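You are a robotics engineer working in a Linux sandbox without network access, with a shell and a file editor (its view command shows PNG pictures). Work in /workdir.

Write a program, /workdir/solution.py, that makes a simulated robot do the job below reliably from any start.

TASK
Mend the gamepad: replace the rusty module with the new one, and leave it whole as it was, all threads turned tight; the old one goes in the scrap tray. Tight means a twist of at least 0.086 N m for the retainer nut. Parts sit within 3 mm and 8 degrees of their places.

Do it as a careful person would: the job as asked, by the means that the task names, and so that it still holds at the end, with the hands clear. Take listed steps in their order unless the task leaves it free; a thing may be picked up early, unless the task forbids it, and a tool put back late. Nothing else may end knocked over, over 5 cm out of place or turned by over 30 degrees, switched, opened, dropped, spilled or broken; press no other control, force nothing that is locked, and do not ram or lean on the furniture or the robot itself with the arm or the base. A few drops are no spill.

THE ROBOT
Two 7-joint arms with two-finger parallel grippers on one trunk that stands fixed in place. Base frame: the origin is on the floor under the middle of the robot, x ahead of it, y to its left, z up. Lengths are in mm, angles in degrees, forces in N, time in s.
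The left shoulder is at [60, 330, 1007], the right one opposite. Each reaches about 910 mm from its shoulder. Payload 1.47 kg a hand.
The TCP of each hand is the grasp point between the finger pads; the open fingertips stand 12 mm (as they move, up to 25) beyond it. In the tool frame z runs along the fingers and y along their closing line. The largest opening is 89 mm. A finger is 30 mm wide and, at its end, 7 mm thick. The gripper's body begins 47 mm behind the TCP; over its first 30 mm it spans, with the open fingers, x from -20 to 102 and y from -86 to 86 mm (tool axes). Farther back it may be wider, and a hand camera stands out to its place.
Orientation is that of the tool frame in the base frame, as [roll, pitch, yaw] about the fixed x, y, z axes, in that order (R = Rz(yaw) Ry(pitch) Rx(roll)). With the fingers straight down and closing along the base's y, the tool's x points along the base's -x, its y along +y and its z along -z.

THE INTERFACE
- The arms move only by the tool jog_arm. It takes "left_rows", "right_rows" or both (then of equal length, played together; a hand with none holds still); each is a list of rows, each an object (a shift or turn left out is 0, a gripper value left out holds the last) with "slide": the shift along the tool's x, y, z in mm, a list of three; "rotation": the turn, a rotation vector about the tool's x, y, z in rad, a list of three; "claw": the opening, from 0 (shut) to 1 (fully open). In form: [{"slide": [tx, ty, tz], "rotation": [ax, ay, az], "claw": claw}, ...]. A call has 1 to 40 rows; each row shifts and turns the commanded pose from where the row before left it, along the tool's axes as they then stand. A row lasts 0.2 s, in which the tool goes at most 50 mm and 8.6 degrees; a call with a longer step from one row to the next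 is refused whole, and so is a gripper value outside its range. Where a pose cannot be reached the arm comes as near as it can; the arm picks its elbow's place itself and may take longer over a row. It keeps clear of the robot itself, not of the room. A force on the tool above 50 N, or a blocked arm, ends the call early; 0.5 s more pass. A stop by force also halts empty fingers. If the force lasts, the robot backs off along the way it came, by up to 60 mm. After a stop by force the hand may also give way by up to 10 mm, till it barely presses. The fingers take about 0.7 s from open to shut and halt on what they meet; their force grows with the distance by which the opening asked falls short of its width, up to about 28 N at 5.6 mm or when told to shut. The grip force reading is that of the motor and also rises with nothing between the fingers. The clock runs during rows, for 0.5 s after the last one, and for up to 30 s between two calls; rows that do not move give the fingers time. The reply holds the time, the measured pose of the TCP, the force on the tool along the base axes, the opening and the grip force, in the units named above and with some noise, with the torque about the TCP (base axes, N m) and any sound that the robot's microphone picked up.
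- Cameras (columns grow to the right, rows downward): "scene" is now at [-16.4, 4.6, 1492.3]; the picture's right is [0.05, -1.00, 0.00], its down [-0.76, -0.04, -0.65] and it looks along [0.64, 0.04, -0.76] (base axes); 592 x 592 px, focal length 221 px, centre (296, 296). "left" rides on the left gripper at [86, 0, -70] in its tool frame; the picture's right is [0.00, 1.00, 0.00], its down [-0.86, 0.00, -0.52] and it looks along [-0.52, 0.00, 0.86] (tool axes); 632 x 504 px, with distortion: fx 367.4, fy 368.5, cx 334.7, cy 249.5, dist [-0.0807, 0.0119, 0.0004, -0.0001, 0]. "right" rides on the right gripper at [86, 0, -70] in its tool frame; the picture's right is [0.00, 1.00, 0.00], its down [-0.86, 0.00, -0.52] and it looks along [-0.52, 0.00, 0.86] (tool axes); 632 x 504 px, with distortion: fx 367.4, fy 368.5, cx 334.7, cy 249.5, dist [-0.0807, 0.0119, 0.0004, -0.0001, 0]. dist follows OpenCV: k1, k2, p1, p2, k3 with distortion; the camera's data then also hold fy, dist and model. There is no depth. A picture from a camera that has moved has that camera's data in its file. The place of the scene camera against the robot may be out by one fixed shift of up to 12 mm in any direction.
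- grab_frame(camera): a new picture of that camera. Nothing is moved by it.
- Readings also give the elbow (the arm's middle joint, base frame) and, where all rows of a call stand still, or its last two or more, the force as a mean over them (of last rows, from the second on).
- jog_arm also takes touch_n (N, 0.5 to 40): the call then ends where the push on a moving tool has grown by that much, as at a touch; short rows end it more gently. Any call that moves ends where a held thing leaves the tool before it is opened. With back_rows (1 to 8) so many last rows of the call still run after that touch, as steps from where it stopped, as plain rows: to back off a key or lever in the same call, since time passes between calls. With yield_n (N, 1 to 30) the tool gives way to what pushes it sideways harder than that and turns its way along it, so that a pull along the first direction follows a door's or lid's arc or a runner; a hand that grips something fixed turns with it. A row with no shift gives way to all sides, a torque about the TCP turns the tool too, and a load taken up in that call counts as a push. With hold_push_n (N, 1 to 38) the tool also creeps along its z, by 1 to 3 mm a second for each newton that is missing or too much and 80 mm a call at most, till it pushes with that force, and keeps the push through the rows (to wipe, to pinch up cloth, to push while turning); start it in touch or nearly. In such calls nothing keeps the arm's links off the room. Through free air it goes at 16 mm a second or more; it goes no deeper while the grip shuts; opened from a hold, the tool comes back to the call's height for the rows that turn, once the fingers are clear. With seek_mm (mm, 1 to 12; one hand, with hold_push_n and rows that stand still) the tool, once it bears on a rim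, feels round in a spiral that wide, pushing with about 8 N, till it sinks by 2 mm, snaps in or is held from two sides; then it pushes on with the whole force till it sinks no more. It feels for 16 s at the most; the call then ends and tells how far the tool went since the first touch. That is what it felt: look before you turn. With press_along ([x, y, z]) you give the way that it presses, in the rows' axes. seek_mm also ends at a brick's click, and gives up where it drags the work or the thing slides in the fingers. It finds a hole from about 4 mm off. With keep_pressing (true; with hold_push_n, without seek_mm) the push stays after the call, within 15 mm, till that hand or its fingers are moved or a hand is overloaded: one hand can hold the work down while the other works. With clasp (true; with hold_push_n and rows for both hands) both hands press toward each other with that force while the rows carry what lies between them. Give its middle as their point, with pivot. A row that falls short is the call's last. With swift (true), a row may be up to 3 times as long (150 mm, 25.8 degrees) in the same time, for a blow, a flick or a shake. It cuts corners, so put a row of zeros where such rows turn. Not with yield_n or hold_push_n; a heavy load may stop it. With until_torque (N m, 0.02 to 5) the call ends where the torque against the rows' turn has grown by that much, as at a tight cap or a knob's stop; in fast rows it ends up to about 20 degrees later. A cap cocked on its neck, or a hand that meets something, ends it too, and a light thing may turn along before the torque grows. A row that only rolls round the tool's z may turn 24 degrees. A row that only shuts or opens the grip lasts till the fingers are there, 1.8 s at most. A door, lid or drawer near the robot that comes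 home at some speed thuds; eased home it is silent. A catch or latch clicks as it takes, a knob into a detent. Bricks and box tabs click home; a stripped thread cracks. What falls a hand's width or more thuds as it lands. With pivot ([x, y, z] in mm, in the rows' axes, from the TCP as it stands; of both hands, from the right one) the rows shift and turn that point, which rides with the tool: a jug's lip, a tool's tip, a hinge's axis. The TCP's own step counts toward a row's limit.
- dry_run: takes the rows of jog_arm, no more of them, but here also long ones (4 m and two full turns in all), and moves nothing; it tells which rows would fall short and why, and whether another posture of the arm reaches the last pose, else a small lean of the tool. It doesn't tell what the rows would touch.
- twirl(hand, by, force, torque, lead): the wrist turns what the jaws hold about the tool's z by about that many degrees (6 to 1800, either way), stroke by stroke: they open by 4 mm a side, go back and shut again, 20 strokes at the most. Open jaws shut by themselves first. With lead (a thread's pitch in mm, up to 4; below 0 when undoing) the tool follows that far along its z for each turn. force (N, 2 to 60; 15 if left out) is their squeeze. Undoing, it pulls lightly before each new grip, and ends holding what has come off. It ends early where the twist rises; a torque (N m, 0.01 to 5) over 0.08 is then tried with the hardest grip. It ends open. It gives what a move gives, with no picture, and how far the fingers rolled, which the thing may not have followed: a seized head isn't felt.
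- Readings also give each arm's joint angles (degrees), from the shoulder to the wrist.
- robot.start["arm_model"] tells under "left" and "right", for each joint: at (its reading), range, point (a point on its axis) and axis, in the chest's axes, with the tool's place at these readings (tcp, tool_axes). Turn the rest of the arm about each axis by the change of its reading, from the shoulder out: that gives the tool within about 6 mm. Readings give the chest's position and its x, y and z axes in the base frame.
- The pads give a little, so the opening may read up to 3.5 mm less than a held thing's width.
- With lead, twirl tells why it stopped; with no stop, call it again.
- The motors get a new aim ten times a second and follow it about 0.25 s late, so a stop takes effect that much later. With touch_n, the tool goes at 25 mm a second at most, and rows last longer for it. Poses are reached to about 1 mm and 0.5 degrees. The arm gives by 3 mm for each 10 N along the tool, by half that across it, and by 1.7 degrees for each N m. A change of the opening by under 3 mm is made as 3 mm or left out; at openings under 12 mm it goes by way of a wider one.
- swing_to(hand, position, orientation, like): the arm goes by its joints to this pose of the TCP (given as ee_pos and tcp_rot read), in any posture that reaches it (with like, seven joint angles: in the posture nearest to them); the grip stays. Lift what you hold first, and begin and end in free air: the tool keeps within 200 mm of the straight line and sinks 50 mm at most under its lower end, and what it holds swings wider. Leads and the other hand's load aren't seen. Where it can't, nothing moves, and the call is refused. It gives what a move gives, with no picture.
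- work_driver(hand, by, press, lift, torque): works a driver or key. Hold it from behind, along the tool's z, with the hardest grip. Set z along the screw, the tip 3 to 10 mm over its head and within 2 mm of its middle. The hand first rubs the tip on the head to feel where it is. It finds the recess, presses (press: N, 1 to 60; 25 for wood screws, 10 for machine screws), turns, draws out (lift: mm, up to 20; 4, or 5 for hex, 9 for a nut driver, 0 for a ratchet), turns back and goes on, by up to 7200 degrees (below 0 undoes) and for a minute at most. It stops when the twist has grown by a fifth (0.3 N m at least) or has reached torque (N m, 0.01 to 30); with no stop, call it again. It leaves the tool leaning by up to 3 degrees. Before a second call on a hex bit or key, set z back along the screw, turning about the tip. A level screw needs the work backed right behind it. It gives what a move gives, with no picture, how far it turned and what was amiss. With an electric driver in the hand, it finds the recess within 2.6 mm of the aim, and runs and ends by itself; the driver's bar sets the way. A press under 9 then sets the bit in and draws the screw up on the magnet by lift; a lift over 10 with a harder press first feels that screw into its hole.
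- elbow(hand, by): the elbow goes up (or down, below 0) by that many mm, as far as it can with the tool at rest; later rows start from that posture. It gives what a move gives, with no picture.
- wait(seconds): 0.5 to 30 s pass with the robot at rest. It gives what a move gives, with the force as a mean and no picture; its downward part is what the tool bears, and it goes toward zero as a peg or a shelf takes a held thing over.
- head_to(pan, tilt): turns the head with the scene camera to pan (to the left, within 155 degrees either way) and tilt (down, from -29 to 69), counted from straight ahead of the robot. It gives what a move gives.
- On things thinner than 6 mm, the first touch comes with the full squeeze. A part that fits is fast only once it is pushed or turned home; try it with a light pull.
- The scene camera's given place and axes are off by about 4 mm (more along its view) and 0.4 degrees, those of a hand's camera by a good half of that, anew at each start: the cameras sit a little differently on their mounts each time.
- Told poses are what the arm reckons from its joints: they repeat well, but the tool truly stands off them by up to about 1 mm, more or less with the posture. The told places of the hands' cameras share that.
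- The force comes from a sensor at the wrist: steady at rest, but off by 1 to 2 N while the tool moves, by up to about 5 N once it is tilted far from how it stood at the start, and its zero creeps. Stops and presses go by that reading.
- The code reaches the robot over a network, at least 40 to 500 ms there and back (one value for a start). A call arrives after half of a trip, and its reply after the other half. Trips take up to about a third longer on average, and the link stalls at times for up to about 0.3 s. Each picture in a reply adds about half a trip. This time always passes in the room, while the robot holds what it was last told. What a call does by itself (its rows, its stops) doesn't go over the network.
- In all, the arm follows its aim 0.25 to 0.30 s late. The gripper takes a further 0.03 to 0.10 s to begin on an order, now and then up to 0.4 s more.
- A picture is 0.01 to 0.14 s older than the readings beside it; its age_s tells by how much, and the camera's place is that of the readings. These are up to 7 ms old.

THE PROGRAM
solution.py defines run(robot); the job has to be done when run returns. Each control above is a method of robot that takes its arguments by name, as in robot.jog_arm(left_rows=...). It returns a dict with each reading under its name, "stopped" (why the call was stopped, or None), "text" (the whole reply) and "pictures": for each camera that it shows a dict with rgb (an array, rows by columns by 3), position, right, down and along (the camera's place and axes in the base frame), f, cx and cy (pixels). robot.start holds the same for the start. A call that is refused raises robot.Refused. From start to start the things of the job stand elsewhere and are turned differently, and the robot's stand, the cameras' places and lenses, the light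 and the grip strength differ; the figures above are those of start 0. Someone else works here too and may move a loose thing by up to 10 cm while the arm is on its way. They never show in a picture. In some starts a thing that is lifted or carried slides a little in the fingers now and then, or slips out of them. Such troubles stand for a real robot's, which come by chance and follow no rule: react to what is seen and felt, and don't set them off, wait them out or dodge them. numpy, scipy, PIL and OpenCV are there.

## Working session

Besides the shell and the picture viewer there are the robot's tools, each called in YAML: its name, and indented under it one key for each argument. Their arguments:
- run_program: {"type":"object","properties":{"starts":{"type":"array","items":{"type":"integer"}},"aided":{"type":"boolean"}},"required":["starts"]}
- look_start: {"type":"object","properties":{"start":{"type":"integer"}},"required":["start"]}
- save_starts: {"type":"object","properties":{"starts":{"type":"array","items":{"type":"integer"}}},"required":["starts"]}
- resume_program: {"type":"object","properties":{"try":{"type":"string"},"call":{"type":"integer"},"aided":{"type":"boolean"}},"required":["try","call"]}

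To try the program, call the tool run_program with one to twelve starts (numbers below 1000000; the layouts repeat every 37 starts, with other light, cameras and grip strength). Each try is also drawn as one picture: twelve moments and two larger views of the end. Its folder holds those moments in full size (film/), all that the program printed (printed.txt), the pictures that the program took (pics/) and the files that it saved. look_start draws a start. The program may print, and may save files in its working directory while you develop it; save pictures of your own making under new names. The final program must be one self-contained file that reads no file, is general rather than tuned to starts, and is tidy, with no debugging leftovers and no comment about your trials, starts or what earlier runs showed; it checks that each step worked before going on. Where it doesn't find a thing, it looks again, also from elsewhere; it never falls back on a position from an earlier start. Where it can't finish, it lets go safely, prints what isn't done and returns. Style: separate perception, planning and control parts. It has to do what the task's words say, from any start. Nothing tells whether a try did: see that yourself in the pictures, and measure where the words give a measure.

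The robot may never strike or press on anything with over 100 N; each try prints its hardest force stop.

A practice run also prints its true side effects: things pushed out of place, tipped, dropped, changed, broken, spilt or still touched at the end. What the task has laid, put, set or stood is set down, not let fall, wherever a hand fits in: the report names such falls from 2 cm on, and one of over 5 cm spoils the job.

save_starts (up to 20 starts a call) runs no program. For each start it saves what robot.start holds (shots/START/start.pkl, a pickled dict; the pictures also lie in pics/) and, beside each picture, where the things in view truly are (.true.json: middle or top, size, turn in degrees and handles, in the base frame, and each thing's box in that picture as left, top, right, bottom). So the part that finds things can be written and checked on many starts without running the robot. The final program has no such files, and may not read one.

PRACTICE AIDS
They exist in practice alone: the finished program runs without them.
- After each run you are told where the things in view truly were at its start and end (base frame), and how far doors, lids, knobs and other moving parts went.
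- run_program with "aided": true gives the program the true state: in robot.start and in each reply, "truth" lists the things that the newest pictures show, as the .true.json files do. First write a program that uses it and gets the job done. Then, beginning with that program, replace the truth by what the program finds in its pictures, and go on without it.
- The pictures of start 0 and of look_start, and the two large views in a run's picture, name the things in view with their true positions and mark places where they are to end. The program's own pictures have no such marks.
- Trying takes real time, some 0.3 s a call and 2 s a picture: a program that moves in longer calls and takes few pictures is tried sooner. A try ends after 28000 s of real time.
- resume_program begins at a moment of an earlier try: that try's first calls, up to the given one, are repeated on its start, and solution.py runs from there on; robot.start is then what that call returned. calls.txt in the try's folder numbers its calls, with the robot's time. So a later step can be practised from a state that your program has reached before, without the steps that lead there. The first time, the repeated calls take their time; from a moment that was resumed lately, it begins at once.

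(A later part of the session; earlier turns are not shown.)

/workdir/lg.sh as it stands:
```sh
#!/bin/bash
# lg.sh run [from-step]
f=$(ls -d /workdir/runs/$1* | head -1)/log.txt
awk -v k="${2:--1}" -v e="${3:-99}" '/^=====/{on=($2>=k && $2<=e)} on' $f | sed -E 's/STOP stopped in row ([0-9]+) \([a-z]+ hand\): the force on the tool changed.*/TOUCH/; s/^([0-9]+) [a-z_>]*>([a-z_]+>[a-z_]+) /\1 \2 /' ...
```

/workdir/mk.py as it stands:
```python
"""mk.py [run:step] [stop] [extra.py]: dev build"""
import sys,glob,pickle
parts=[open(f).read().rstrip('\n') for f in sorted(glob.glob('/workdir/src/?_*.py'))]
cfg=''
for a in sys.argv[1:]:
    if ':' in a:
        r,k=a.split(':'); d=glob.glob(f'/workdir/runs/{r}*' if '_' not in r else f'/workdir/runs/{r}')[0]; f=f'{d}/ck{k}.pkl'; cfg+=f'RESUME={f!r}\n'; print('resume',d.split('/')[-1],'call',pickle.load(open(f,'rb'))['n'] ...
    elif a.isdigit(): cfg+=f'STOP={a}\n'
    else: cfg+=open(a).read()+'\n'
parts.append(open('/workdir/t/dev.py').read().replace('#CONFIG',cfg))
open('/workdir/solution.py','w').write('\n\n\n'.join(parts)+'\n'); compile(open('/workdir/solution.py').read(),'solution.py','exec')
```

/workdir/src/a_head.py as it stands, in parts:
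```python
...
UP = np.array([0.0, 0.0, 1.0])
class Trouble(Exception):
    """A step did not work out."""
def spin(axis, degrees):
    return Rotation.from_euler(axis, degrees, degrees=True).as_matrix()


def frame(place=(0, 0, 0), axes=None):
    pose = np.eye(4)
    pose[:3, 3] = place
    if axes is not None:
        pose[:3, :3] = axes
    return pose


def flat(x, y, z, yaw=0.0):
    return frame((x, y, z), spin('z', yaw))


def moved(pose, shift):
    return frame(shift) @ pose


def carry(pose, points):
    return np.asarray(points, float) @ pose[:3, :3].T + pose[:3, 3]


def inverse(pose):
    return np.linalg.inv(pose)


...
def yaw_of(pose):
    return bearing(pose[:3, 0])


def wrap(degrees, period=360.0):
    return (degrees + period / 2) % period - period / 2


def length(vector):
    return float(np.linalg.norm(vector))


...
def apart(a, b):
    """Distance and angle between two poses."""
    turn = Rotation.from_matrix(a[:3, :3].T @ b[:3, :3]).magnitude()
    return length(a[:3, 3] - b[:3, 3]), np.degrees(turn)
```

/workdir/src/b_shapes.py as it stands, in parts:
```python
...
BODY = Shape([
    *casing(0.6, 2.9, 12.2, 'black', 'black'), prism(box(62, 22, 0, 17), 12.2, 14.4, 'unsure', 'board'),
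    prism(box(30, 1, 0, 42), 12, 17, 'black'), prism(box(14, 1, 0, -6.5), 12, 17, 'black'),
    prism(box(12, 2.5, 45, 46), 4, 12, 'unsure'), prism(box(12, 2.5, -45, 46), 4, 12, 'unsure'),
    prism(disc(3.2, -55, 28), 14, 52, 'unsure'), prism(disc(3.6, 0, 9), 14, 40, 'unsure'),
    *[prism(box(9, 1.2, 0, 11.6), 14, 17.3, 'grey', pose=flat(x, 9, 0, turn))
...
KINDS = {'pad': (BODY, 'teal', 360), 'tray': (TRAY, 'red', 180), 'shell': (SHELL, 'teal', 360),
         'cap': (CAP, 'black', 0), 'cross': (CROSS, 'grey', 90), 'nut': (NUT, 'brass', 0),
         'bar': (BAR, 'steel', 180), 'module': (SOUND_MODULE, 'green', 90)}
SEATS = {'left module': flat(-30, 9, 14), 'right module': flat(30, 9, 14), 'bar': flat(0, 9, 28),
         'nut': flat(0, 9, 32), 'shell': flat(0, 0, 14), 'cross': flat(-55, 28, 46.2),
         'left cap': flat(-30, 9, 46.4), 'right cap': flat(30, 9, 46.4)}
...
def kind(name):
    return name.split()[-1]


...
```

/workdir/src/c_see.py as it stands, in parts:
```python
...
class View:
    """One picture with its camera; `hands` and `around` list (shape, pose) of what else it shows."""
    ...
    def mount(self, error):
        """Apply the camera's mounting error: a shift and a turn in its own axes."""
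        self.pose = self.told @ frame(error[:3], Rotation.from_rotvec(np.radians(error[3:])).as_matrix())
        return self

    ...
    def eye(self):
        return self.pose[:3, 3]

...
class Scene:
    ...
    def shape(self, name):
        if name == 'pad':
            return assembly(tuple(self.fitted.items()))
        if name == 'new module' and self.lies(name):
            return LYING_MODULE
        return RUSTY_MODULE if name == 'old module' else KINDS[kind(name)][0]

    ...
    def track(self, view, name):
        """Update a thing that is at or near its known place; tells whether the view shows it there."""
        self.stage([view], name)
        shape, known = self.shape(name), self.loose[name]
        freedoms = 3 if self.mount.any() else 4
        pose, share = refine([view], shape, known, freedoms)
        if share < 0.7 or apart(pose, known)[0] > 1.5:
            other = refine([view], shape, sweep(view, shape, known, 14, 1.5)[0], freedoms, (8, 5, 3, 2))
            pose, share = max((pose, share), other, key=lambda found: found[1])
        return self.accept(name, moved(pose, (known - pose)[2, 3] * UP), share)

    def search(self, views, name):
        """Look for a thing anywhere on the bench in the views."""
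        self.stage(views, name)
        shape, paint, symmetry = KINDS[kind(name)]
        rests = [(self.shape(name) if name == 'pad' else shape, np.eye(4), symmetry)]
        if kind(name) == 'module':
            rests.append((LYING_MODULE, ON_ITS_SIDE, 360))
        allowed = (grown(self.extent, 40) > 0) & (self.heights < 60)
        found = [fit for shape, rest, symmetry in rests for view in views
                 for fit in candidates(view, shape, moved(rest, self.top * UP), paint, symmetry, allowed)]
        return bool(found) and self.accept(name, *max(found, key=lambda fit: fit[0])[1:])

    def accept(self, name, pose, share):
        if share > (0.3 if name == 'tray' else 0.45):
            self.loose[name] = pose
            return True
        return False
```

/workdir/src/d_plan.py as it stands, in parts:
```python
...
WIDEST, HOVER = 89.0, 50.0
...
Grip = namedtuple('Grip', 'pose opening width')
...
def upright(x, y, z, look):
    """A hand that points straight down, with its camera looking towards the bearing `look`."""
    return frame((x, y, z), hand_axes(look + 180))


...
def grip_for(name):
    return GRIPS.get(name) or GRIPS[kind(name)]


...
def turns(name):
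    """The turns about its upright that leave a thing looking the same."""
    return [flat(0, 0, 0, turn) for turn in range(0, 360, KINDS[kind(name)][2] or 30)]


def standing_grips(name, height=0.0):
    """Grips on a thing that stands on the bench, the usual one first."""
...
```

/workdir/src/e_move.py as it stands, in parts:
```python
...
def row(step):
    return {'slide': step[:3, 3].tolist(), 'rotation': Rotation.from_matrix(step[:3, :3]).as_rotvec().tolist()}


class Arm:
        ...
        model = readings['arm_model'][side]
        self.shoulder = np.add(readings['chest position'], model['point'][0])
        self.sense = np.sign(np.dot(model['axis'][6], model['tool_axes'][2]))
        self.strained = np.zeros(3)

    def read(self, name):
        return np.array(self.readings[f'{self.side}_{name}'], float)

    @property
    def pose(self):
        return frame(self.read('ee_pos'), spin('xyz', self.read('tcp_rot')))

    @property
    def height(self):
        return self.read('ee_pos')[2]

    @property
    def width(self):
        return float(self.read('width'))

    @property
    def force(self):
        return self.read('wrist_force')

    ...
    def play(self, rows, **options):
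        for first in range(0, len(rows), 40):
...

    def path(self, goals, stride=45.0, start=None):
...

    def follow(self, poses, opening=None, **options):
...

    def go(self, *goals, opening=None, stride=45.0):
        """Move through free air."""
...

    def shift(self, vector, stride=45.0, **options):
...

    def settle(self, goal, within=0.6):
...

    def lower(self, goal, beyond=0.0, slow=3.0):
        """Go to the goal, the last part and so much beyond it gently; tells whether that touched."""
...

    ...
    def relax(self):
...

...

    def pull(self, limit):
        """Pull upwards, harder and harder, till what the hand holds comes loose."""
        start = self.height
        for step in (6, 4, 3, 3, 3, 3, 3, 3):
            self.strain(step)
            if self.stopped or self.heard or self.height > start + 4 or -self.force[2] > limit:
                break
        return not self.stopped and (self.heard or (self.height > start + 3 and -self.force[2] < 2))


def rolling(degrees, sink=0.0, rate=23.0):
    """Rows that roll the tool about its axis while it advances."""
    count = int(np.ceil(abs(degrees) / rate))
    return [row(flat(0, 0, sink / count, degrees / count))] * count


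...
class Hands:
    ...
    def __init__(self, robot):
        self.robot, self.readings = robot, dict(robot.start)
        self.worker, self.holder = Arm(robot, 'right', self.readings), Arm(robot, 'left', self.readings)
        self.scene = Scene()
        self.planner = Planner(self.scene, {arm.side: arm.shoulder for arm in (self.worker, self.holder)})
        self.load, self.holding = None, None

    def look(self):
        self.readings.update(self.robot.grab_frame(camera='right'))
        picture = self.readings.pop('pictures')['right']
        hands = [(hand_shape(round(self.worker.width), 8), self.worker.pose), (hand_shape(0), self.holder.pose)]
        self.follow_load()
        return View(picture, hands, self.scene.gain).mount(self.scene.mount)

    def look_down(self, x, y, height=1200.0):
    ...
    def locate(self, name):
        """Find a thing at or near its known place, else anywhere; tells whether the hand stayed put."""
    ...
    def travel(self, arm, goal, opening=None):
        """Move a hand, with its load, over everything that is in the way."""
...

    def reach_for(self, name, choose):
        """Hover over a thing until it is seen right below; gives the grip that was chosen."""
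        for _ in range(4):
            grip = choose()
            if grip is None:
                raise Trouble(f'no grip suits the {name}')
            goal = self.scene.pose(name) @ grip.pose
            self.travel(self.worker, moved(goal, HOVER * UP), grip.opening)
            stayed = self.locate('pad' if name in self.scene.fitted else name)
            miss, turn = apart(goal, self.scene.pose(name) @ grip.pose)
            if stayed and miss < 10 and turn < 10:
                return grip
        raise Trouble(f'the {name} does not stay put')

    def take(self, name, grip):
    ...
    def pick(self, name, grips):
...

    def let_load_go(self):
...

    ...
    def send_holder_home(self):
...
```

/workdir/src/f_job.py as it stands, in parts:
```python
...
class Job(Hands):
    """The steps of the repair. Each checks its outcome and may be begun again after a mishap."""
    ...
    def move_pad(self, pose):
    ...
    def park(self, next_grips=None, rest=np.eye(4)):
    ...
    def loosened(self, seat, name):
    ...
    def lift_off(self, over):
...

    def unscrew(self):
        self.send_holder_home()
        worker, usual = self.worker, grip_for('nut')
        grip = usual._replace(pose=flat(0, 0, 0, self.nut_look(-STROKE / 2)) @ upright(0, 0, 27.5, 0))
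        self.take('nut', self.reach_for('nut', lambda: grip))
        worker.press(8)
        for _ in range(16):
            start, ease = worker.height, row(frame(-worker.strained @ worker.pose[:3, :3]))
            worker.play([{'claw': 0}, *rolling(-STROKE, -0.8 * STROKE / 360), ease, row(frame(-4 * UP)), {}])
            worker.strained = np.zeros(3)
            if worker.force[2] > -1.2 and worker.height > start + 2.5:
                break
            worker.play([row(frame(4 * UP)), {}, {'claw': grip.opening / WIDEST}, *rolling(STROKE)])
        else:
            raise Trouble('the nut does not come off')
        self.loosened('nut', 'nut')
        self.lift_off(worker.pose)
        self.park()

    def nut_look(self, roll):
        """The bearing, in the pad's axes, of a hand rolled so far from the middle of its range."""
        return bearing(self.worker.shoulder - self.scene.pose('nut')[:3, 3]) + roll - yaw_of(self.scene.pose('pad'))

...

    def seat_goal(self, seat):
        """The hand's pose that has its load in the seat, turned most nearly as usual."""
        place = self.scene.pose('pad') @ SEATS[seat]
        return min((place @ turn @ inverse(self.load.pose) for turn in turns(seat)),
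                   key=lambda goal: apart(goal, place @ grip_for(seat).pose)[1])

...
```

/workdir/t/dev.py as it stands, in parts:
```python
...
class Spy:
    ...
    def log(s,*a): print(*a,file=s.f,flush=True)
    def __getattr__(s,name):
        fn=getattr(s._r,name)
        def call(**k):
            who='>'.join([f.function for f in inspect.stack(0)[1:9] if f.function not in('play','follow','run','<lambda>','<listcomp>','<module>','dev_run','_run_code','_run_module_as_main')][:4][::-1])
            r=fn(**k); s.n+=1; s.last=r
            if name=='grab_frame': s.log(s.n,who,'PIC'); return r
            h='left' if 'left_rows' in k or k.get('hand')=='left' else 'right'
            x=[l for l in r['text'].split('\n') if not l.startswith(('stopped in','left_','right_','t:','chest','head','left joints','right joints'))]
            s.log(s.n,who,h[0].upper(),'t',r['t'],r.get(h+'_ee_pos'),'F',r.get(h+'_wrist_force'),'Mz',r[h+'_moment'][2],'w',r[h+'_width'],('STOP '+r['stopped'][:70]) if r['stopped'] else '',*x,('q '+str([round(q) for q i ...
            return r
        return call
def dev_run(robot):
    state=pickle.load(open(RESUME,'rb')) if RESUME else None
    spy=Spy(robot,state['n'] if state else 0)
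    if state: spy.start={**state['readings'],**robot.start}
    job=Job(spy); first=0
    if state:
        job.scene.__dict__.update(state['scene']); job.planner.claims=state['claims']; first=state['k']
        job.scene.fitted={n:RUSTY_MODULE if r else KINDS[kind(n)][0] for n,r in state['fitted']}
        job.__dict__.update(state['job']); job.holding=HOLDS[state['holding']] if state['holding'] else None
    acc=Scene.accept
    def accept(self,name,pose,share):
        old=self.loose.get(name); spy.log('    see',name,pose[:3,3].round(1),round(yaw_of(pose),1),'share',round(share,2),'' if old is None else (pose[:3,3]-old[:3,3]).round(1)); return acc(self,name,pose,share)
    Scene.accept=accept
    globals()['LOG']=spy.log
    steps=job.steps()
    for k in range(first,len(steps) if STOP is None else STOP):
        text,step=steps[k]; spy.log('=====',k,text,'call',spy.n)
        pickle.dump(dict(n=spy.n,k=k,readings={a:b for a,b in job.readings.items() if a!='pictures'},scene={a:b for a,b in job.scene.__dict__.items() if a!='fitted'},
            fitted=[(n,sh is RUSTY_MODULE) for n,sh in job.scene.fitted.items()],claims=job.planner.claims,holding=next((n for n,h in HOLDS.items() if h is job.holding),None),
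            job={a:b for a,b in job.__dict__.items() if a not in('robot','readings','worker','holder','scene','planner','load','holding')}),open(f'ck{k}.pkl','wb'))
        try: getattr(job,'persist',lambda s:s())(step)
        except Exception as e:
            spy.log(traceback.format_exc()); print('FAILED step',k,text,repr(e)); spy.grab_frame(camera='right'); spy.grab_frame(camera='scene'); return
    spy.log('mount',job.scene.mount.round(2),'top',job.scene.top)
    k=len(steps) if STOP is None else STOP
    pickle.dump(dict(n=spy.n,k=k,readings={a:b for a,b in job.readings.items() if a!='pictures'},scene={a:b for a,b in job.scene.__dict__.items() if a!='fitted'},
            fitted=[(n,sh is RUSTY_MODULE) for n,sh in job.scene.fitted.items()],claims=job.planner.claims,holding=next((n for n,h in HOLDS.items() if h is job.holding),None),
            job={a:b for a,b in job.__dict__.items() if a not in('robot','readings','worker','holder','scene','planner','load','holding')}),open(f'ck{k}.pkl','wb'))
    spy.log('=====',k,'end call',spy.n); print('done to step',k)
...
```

```bash
cd /workdir && python3 - <<'EOF'
import re
def sub(f,a,b,n=1):
    s=open(f).read(); assert s.count(a)>=1,(f,a); open(f,'w').write(s.replace(a,b) if n==0 else s.replace(a,b,n))
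c='src/c_see.py'
sub(c,"""        return self.accept(name, moved(pose, (known - pose)[2, 3] * UP), share)
""","""        if not KINDS[kind(name)][2]:
            pose = frame(pose[:3, 3], known[:3, :3])
        return self.accept(name, moved(pose, (known - pose)[2, 3] * UP), share)
""")
sub(c,"""        rests = [(self.shape(name) if name == 'pad' else shape, np.eye(4), symmetry)]
""","""        if name == 'pad':
            shape, paint = self.shape(name), paint if 'shell' in self.fitted else 'board'
        rests = [(shape, np.eye(4), symmetry)]
""")
e='src/e_move.py'
sub(e,"""    @property
    def points(self):""","""    @property
    def twist(self):
        return abs(self.read('moment')[2])

    @property
    def points(self):""")
sub(e,"""    def pull(self, limit):""","""    def feel_in(self, radius):
        \"\"\"Feel round on a rim till what the hand holds sinks into its hole.\"\"\"
        self.play([{}, {}], hold_push_n=8, seek_mm=radius, press_along=(-UP @ self.pose[:3, :3]).tolist())

    def tug(self, hanging):
        \"\"\"Lift a little and come back; tells whether more came up than gave the force `hanging`.\"\"\"
        start = self.pose
        self.shift(3.5 * UP)
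        weight = hanging - self.force[2]
        self.follow(self.path([start]))
        return weight > 1.0

    def pull(self, limit):""")
sub(e,"""        return View(picture, hands, self.scene.gain).mount(self.scene.mount)
""","""        self.view = View(picture, hands, self.scene.gain).mount(self.scene.mount)
        return self.view
""")
sub(e,"self.load, self.holding = None, None","self.load, self.holding, self.view = None, None, None")
sub(e,"""    def reach_for(self, name, choose):""","""    def reach_for(self, name, choose, aside=0.0):""")
sub(e,"""            self.travel(self.worker, moved(goal, HOVER * UP), grip.opening)
""","""            self.travel(self.worker, moved(goal, HOVER * UP + aside * self.scene.pose(name)[:3, 1]), grip.opening)
""")
s=open('src/f_job.py').read()
head=s[:s.index("    def unscrew(self):")]
mid=s[s.index("    def nut_look(self, roll):"):s.index("    def seat_goal(self, seat):")]
new=head+'''    def nut_grip(self, roll, height):
        return grip_for('nut')._replace(pose=upright(0, 0, height, self.nut_look(roll)))

    def unscrew(self):
        self.send_holder_home()
        worker = self.worker
        grip = self.reach_for('nut', lambda: self.nut_grip(-STROKE / 2, 28))
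        self.take('nut', grip)
        start = worker.pose
        for stroke in range(16):
            press = 3.0 if stroke < 2 else 0.0
            worker.play([row(inverse(worker.pose) @ start), {'claw': 0}, row(frame(press * UP)),
                         *rolling(-STROKE, -PITCH), row(frame(-(press + 4) * UP)), {}])
            if worker.force[2] > -1.2 and worker.height > start[2, 3] + 2.5:
                break
            worker.play([row(frame(4 * UP)), {}, {'claw': grip.opening / WIDEST}, *rolling(STROKE)])
        else:
            raise Trouble('the nut does not come off')
        self.loosened('nut', 'nut')
        self.lift_off(worker.pose)
        self.park()

'''+mid+'''    def seat_grip(self, seat):
        """The hand's pose on the pad that has its load in the seat, turned most nearly as usual."""
        poses = [SEATS[seat] @ turn @ inverse(self.load.pose) for turn in turns(seat)]
        return Grip(min(poses, key=lambda pose: apart(pose, SEATS[seat] @ grip_for(seat).pose)[1]), None, None)

    def check_load(self):
        name = self.load.name
        if self.scene.track(self.view, name):
            self.load = self.load._replace(pose=inverse(self.worker.pose) @ self.scene.pose(name))

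    def offer(self, name, seat):
        """Bring a part over its seat and lower it till it bears; gives the hand's pose for the part home."""
        worker, entry = self.worker, ENTRIES[kind(seat)]
        self.pick(name, lambda: standing_grips(name))
        self.reach_for('pad', lambda: self.seat_grip(seat), 90 if seat == 'shell' else 0)
        self.check_load()
        goal = self.scene.pose('pad') @ self.seat_grip(seat).pose
        above = moved(goal, (entry + 2.5) * UP)
        worker.go(moved(goal, HOVER * UP), above, stride=20.0)
        worker.settle(above, 0.5)
        self.hanging = worker.force[2]
        worker.lower(goal, beyond=4, slow=entry + 5)
        LOG('  proud', worker.height - goal[2, 3], (worker.pose - goal)[:2, 3])
        if worker.height > goal[2, 3] + PROUD[kind(seat)]:
            worker.feel_in(3)
            LOG('  felt', worker.height - goal[2, 3], (worker.pose - goal)[:2, 3], self.readings['text'][-300:])
        return goal

    def seated(self, seat):
        name = self.load.name
        self.let_load_go()
        self.scene.fitted[seat] = self.scene.shape(name)
        del self.scene.loose[name]
        self.planner.claims.pop(name, None)

    def push_on(self, name, seat):
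        worker = self.worker
        goal = self.offer(name, seat)
        worker.press(38, lambda: worker.heard or worker.height < goal[2, 3] - 1.5)
        LOG('  pressed', worker.height - goal[2, 3])
        worker.relax()
        if not worker.tug(self.hanging):
            raise Trouble(f'the {name} did not click home')
        self.seated(seat)
        worker.go(moved(worker.pose, HOVER * UP))

    def lay_bar(self):
        goal = self.offer('bar', 'bar')
        if self.worker.height > goal[2, 3] + 2:
            raise Trouble('the bar does not lie on the modules')
        self.seated('bar')
        self.worker.go(moved(self.worker.pose, HOVER * UP))

    def screw_on(self):
        worker = self.worker
        goal = self.offer('nut', 'nut')
        opening = self.load.grip.opening
        self.seated('nut')
        start = frame(goal[:3, 3] + 1.5 * UP, (self.scene.pose('nut') @ self.nut_grip(STROKE / 2, 0).pose)[:3, :3])
        worker.go(start)
        for _ in range(14):
            worker.play([row(inverse(worker.pose) @ start), {'claw': 0}, row(frame(2.5 * UP))])
            turned = 0.0
            while turned < STROKE - 5 and worker.twist < TIGHT:
                worker.play(rolling(5 if worker.twist > 0.04 else STROKE - turned, PITCH, 12), until_torque=0.05)
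                turned = max(turned + 3, 180 + wrap(yaw_of(start) - yaw_of(worker.pose) - 150) - 30)
            tight = worker.twist >= TIGHT
            worker.play([row(frame(-2.5 * UP)), {'claw': opening / WIDEST}, *rolling(0 if tight else -turned)])
            if tight:
                worker.go(moved(worker.pose, HOVER * UP))
                return
        raise Trouble('the nut does not get tight')

    def put_back(self):
        miss, turn = apart(self.scene.pose('pad'), self.home)
        if miss > 20 or turn > 12:
            self.move_pad(self.home)
        self.locate('pad')
        self.travel(self.worker, self.RESTS['right'])

    def steps(self):
        return [('find the things', self.survey), ('put the pad to hand', self.place_pad), ('gauge the bench', self.gauge),
                ('stand the new module up', self.stand_module),
                *[(f'take off the {name}', partial(self.take_off, name)) for name in ('left cap', 'right cap', 'cross', 'shell')],
                ('unscrew the nut', self.unscrew), ('lift off the bar', self.lift_bar),
                ('find the rusty module', self.find_rust), ('scrap the rusty module', self.scrap_module),
                ('fit the new module', lambda: self.push_on('new module', self.rusty)), ('lay the bar on', self.lay_bar),
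                ('screw the nut on', self.screw_on),
                *[(f'fit the {name}', partial(self.push_on, name, name)) for name in ('shell', 'cross', 'left cap', 'right cap')],
                ('put the pad back', self.put_back)]


STROKE, PITCH, TIGHT = 270.0, 0.8, 0.125
ENTRIES = {'module': 3.3, 'bar': 26, 'nut': 8, 'shell': 10, 'cross': 6, 'cap': 7.6}
PROUD = {'module': 2.4, 'bar': 2, 'nut': 6.5, 'shell': 4, 'cross': 4, 'cap': 5}
'''
open('src/f_job.py','w').write(new)
sub(e,'''def rolling(degrees, sink=0.0, rate=23.0):
    """Rows that roll the tool about its axis while it advances."""
    count = int(np.ceil(abs(degrees) / rate))
    return [row(flat(0, 0, sink / count, degrees / count))] * count
''','''def rolling(degrees, pitch=0.0, rate=23.0):
    """Rows that roll the tool about its axis while it follows a thread."""
    count = int(np.ceil(abs(degrees) / rate))
    return [row(flat(0, 0, pitch * degrees / count / 360, degrees / count)) for _ in range(count)]
''')
sub('src/f_job.py','rolling(-STROKE, -PITCH)','rolling(-STROKE, PITCH)')
sub('t/dev.py',"'scene','planner','load','holding')","'scene','planner','load','holding','view')",0)
# truth logging
sub('t/dev.py',"""            if name=='grab_frame': s.log(s.n,who,'PIC'); return r
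""","""            s.truth(r)
            if name=='grab_frame': s.log(s.n,who,'PIC'); return r
""")
sub('t/dev.py',"""    def __getattr__(s,name):""","""    job=None; known={}; rel=None
    def truth(s,r):
        if not r.get('truth') or not s.job: return
        load=s.job.load; hand=frame(r['right_ee_pos'],spin('xyz',r['right_tcp_rot']))
        ts=[t for t in r['truth'] if 'centre' in t and t['name']!='leaflet']
        key={'pad':'body','shell':'shell','cap':'cap','cross':'cross','nut':'nut','bar':'bar','module':'module'}[kind(load.name)] if load else None
        if load:
            exp=carry(hand@load.pose,s.job.scene.shape(load.name).middle if load.name!='pad' else BODY.middle)
            c=[t for t in ts if key in t['name']]
            if c:
                t=min(c,key=lambda t:length(t['centre']-exp)); d=(t['centre']-exp)@hand[:3,:3]
                if s.rel is None or s.rel[0]!=load.name or length(d-s.rel[1])>1.6 or abs(t['tilt']-s.rel[2])>2:
                    s.log('      TRUE load',load.name,'off(tool)',d.round(1),'tilt',t['tilt'],'yaw',t['yaw'],'at',t['centre']); s.rel=(load.name,d,t['tilt'])
        else: s.rel=None
        for t in ts:
            if key and (key in t['name'] or load.name=='pad'): s.known.pop(t['name'],None); continue
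            if t['name'] in('module','thumb cap'):
                old=s.known.setdefault(t['name'],[])
                if old and min(length(np.subtract(t['centre'],o)) for o in old)>4: s.log('      TRUE new place',t['name'],t['centre'],t['yaw'],'tilt',t['tilt'])
                old.append(t['centre']); continue
            o=s.known.get(t['name'])
            if o and length(np.subtract(t['centre'],o))>4: s.log('      TRUE moved',t['name'],o,'->',t['centre'],t['yaw'],'tilt',t['tilt'])
            s.known[t['name']]=t['centre']
    def __getattr__(s,name):""")
sub('t/dev.py',"job=Job(spy); first=0","job=Job(spy); first=0; spy.job=job")
sub('t/dev.py',"'left joints','right joints'))]","'left joints','right joints','truth'))]")
EOF
python3 mk.py 027:14
```

```text
resume 027_start0 call 249
```

resume_program:
  try: "027_start0"
  call: 249
  aided: true

```text
start 0: the program crashed; ended at 489 s after 3 calls; force stops 0; side effects: none; picture: runs/031_start0/film.png
truly, at the start (base frame, mm): gamepad body middle [634.0, -49.0, 766.0], turned -58.0 degrees; module middle [783.0, -92.0, 750.0], turned -171.0 degrees; top shell middle [634.0, -49.0, 770.0], turned -58.0 degrees; direction cross middle [629.0, 13.0, 791.0], turned -58.0 degrees; thumb cap middle [626.0, -19.0, 795.0], turned -58.0 degrees; thumb cap middle [658.0, -70.0, 795.0], turned -58.0 degrees; scrap tray top [503.0, 95.0, 744.0], turned -124.0 degrees; scrap tray middle [503.0, 95.0, 751.0], turned -124.0 degrees; leaflet middle [727.0, 197.0, 873.0], turned -45.0 degrees
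truly, at the end (base frame, mm): gamepad body middle [625.0, -63.0, 766.0], turned -94.0 degrees; retainer bar middle [635.0, -64.0, 770.0], turned -93.0 degrees; module middle [636.0, -34.0, 774.0], turned 176.0 degrees; module middle [632.0, -94.0, 774.0], turned -94.0 degrees; retainer nut middle [556.0, -89.0, 745.0], turned -89.0 degrees; top shell middle [760.0, -172.0, 756.0], turned -114.0 degrees; direction cross middle [665.0, -256.0, 745.0], turned -94.0 degrees; thumb cap middle [640.0, -197.0, 748.0], turned -95.0 degrees; rusty module middle [506.0, 92.0, 764.0], turned 146.0 degrees; scrap tray top [503.0, 95.0, 744.0], turned -124.0 degrees; scrap tray middle [503.0, 95.0, 751.0], turned -124.0 degrees; leaflet middle [727.0, 197.0, 873.0], turned -45.0 degrees
FAILED step 14 screw the nut on KeyError('right_ee_pos')
Traceback (most recent call last):
  File "solution.py", line 1522, in dev_run
    try: getattr(job,'persist',lambda s:s())(step)
         ~~~~~~~~~~~~~~~~~~~~~~~~~~~~~~~~~~~^^^^^^
  File "solution.py", line 1522, in <lambda>
    try: getattr(job,'persist',lambda s:s())(step)
                                        ~^^
  File "solution.py", line 1418, in screw_on
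    goal = self.offer('nut', 'nut')
  File "solution.py", line 1376, in offer
    self.pick(name, lambda: standing_grips(name))
    ~~~~~~~~~^^^^^^^^^^^^^^^^^^^^^^^^^^^^^^^^^^^^
  File "solution.py", line 1151, in pick
    self.take(name, self.reach_for(name, lambda: self.planner.choose(name, grips(), self.worker.pose)))
                    ~~~~~~~~~~~~~~^^^^^^^^^^^^^^^^^^^^^^^^^^^^^^^^^^^^^^^^^^^^^^^^^^^^^^^^^^^^^^^^^^^^
  File "solution.py", line 1133, in reach_for
    stayed = self.locate('pad' if name in self.scene.fitted else name)
  File "solution.py", line 1095, in locate
    view = self.look()
  File "solution.py", line 1081, in look
    self.readings.update(self.robot.grab_frame(camera='right'))
                         ~~~~~~~~~~~~~~~~~~~~~^^^^^^^^^^^^^^^^
  File "solution.py", line 1495, in call
    s.truth(r)
    ~~~~~~~^^^
  File "solution.py", line 1470, in truth
    load=s.job.load; hand=frame(r['right_ee_pos'],spin('xyz',r['right_tcp_rot']))
                                ~^^^^^^^^^^^^^^^^
KeyError: 'right_ee_pos'

During handling of the above exception, another exception occurred:

Traceback (most recent call last):
  File "solution.py", line 1524, in dev_run
    spy.log(traceback.format_exc()); print('FAILED step',k,text,repr(e)); spy.grab_frame(camera='right'); spy.grab_frame(camera='scene'); return
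                                                                          ~~~~~~~~~~~~~~^^^^^^^^^^^^^^^^
  File "solution.py", line 1495, in call
    s.truth(r)
    ~~~~~~~^^^
  File "solution.py", line 1470, in truth
    load=s.job.load; hand=frame(r['right_ee_pos'],spin('xyz',r['right_tcp_rot']))
                                ~^^^^^^^^^^^^^^^^
KeyError: 'right_ee_pos'
```

```bash
cd /workdir && ./lg.sh 031 | grep -v settle
```

```text
===== 14 screw the nut on call 249
      TRUE new place module [632.0, -94.0, 774.0] -94.0 tilt 0
250 travel>go R t 488.2 [555.9, -88.1, 818.5] F [-0.1, 0.5, -0.1] Mz -0.01 w 23.7  q [7, 28, 22, 108, -14, 47, -140]
Traceback (most recent call last):
  File "solution.py", line 1522, in dev_run
    try: getattr(job,'persist',lambda s:s())(step)
         ~~~~~~~~~~~~~~~~~~~~~~~~~~~~~~~~~~~^^^^^^
  File "solution.py", line 1522, in <lambda>
    try: getattr(job,'persist',lambda s:s())(step)
                                        ~^^
  File "solution.py", line 1418, in screw_on
    goal = self.offer('nut', 'nut')
  File "solution.py", line 1376, in offer
    self.pick(name, lambda: standing_grips(name))
    ~~~~~~~~~^^^^^^^^^^^^^^^^^^^^^^^^^^^^^^^^^^^^
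  File "solution.py", line 1151, in pick
    self.take(name, self.reach_for(name, lambda: self.planner.choose(name, grips(), self.worker.pose)))
                    ~~~~~~~~~~~~~~^^^^^^^^^^^^^^^^^^^^^^^^^^^^^^^^^^^^^^^^^^^^^^^^^^^^^^^^^^^^^^^^^^^^
  File "solution.py", line 1133, in reach_for
    stayed = self.locate('pad' if name in self.scene.fitted else name)
  File "solution.py", line 1095, in locate
    view = self.look()
  File "solution.py", line 1081, in look
    self.readings.update(self.robot.grab_frame(camera='right'))
                         ~~~~~~~~~~~~~~~~~~~~~^^^^^^^^^^^^^^^^
  File "solution.py", line 1495, in call
    s.truth(r)
    ~~~~~~~^^^
  File "solution.py", line 1470, in truth
    load=s.job.load; hand=frame(r['right_ee_pos'],spin('xyz',r['right_tcp_rot']))
                                ~^^^^^^^^^^^^^^^^
KeyError: 'right_ee_pos'
```

```bash
cd /workdir && sed -i "s/if not r.get('truth') or not s.job: return/if not r.get('truth') or not s.job or 'right_ee_pos' not in r: return/" t/dev.py && python3 mk.py 027:14
```

```text
resume 027_start0 call 249
```

resume_program:
  try: "027_start0"
  call: 249
  aided: true

```text
start 0: the program ran to its end; ended at 806 s after 192 calls; force stops 0; side effects: gp thumb1 is still touched; picture: runs/032_start0/film.png
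truly, at the start (base frame, mm): gamepad body middle [634.0, -49.0, 766.0], turned -58.0 degrees; module middle [783.0, -92.0, 750.0], turned -171.0 degrees; top shell middle [634.0, -49.0, 770.0], turned -58.0 degrees; direction cross middle [629.0, 13.0, 791.0], turned -58.0 degrees; thumb cap middle [626.0, -19.0, 795.0], turned -58.0 degrees; thumb cap middle [658.0, -70.0, 795.0], turned -58.0 degrees; scrap tray top [503.0, 95.0, 744.0], turned -124.0 degrees; scrap tray middle [503.0, 95.0, 751.0], turned -124.0 degrees; leaflet middle [727.0, 197.0, 873.0], turned -45.0 degrees
truly, at the end (base frame, mm): gamepad body middle [628.0, -52.0, 766.0], turned -141.0 degrees; top shell middle [628.0, -52.0, 770.0], turned -141.0 degrees; thumb cap middle [640.0, -197.0, 749.0], turned -95.0 degrees; thumb cap middle [688.0, -159.0, 748.0], turned -94.0 degrees; rusty module middle [506.0, 92.0, 764.0], turned 146.0 degrees; scrap tray top [503.0, 95.0, 744.0], turned -124.0 degrees; scrap tray middle [503.0, 95.0, 751.0], turned -124.0 degrees; leaflet middle [727.0, 197.0, 873.0], turned -45.0 degrees; leaflet middle [1037.0, -108.0, 873.0], turned 135.0 degrees
The pad is not where it was; looking for it.
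FAILED step 17 fit the left cap Trouble('the fingers missed the left cap')
```

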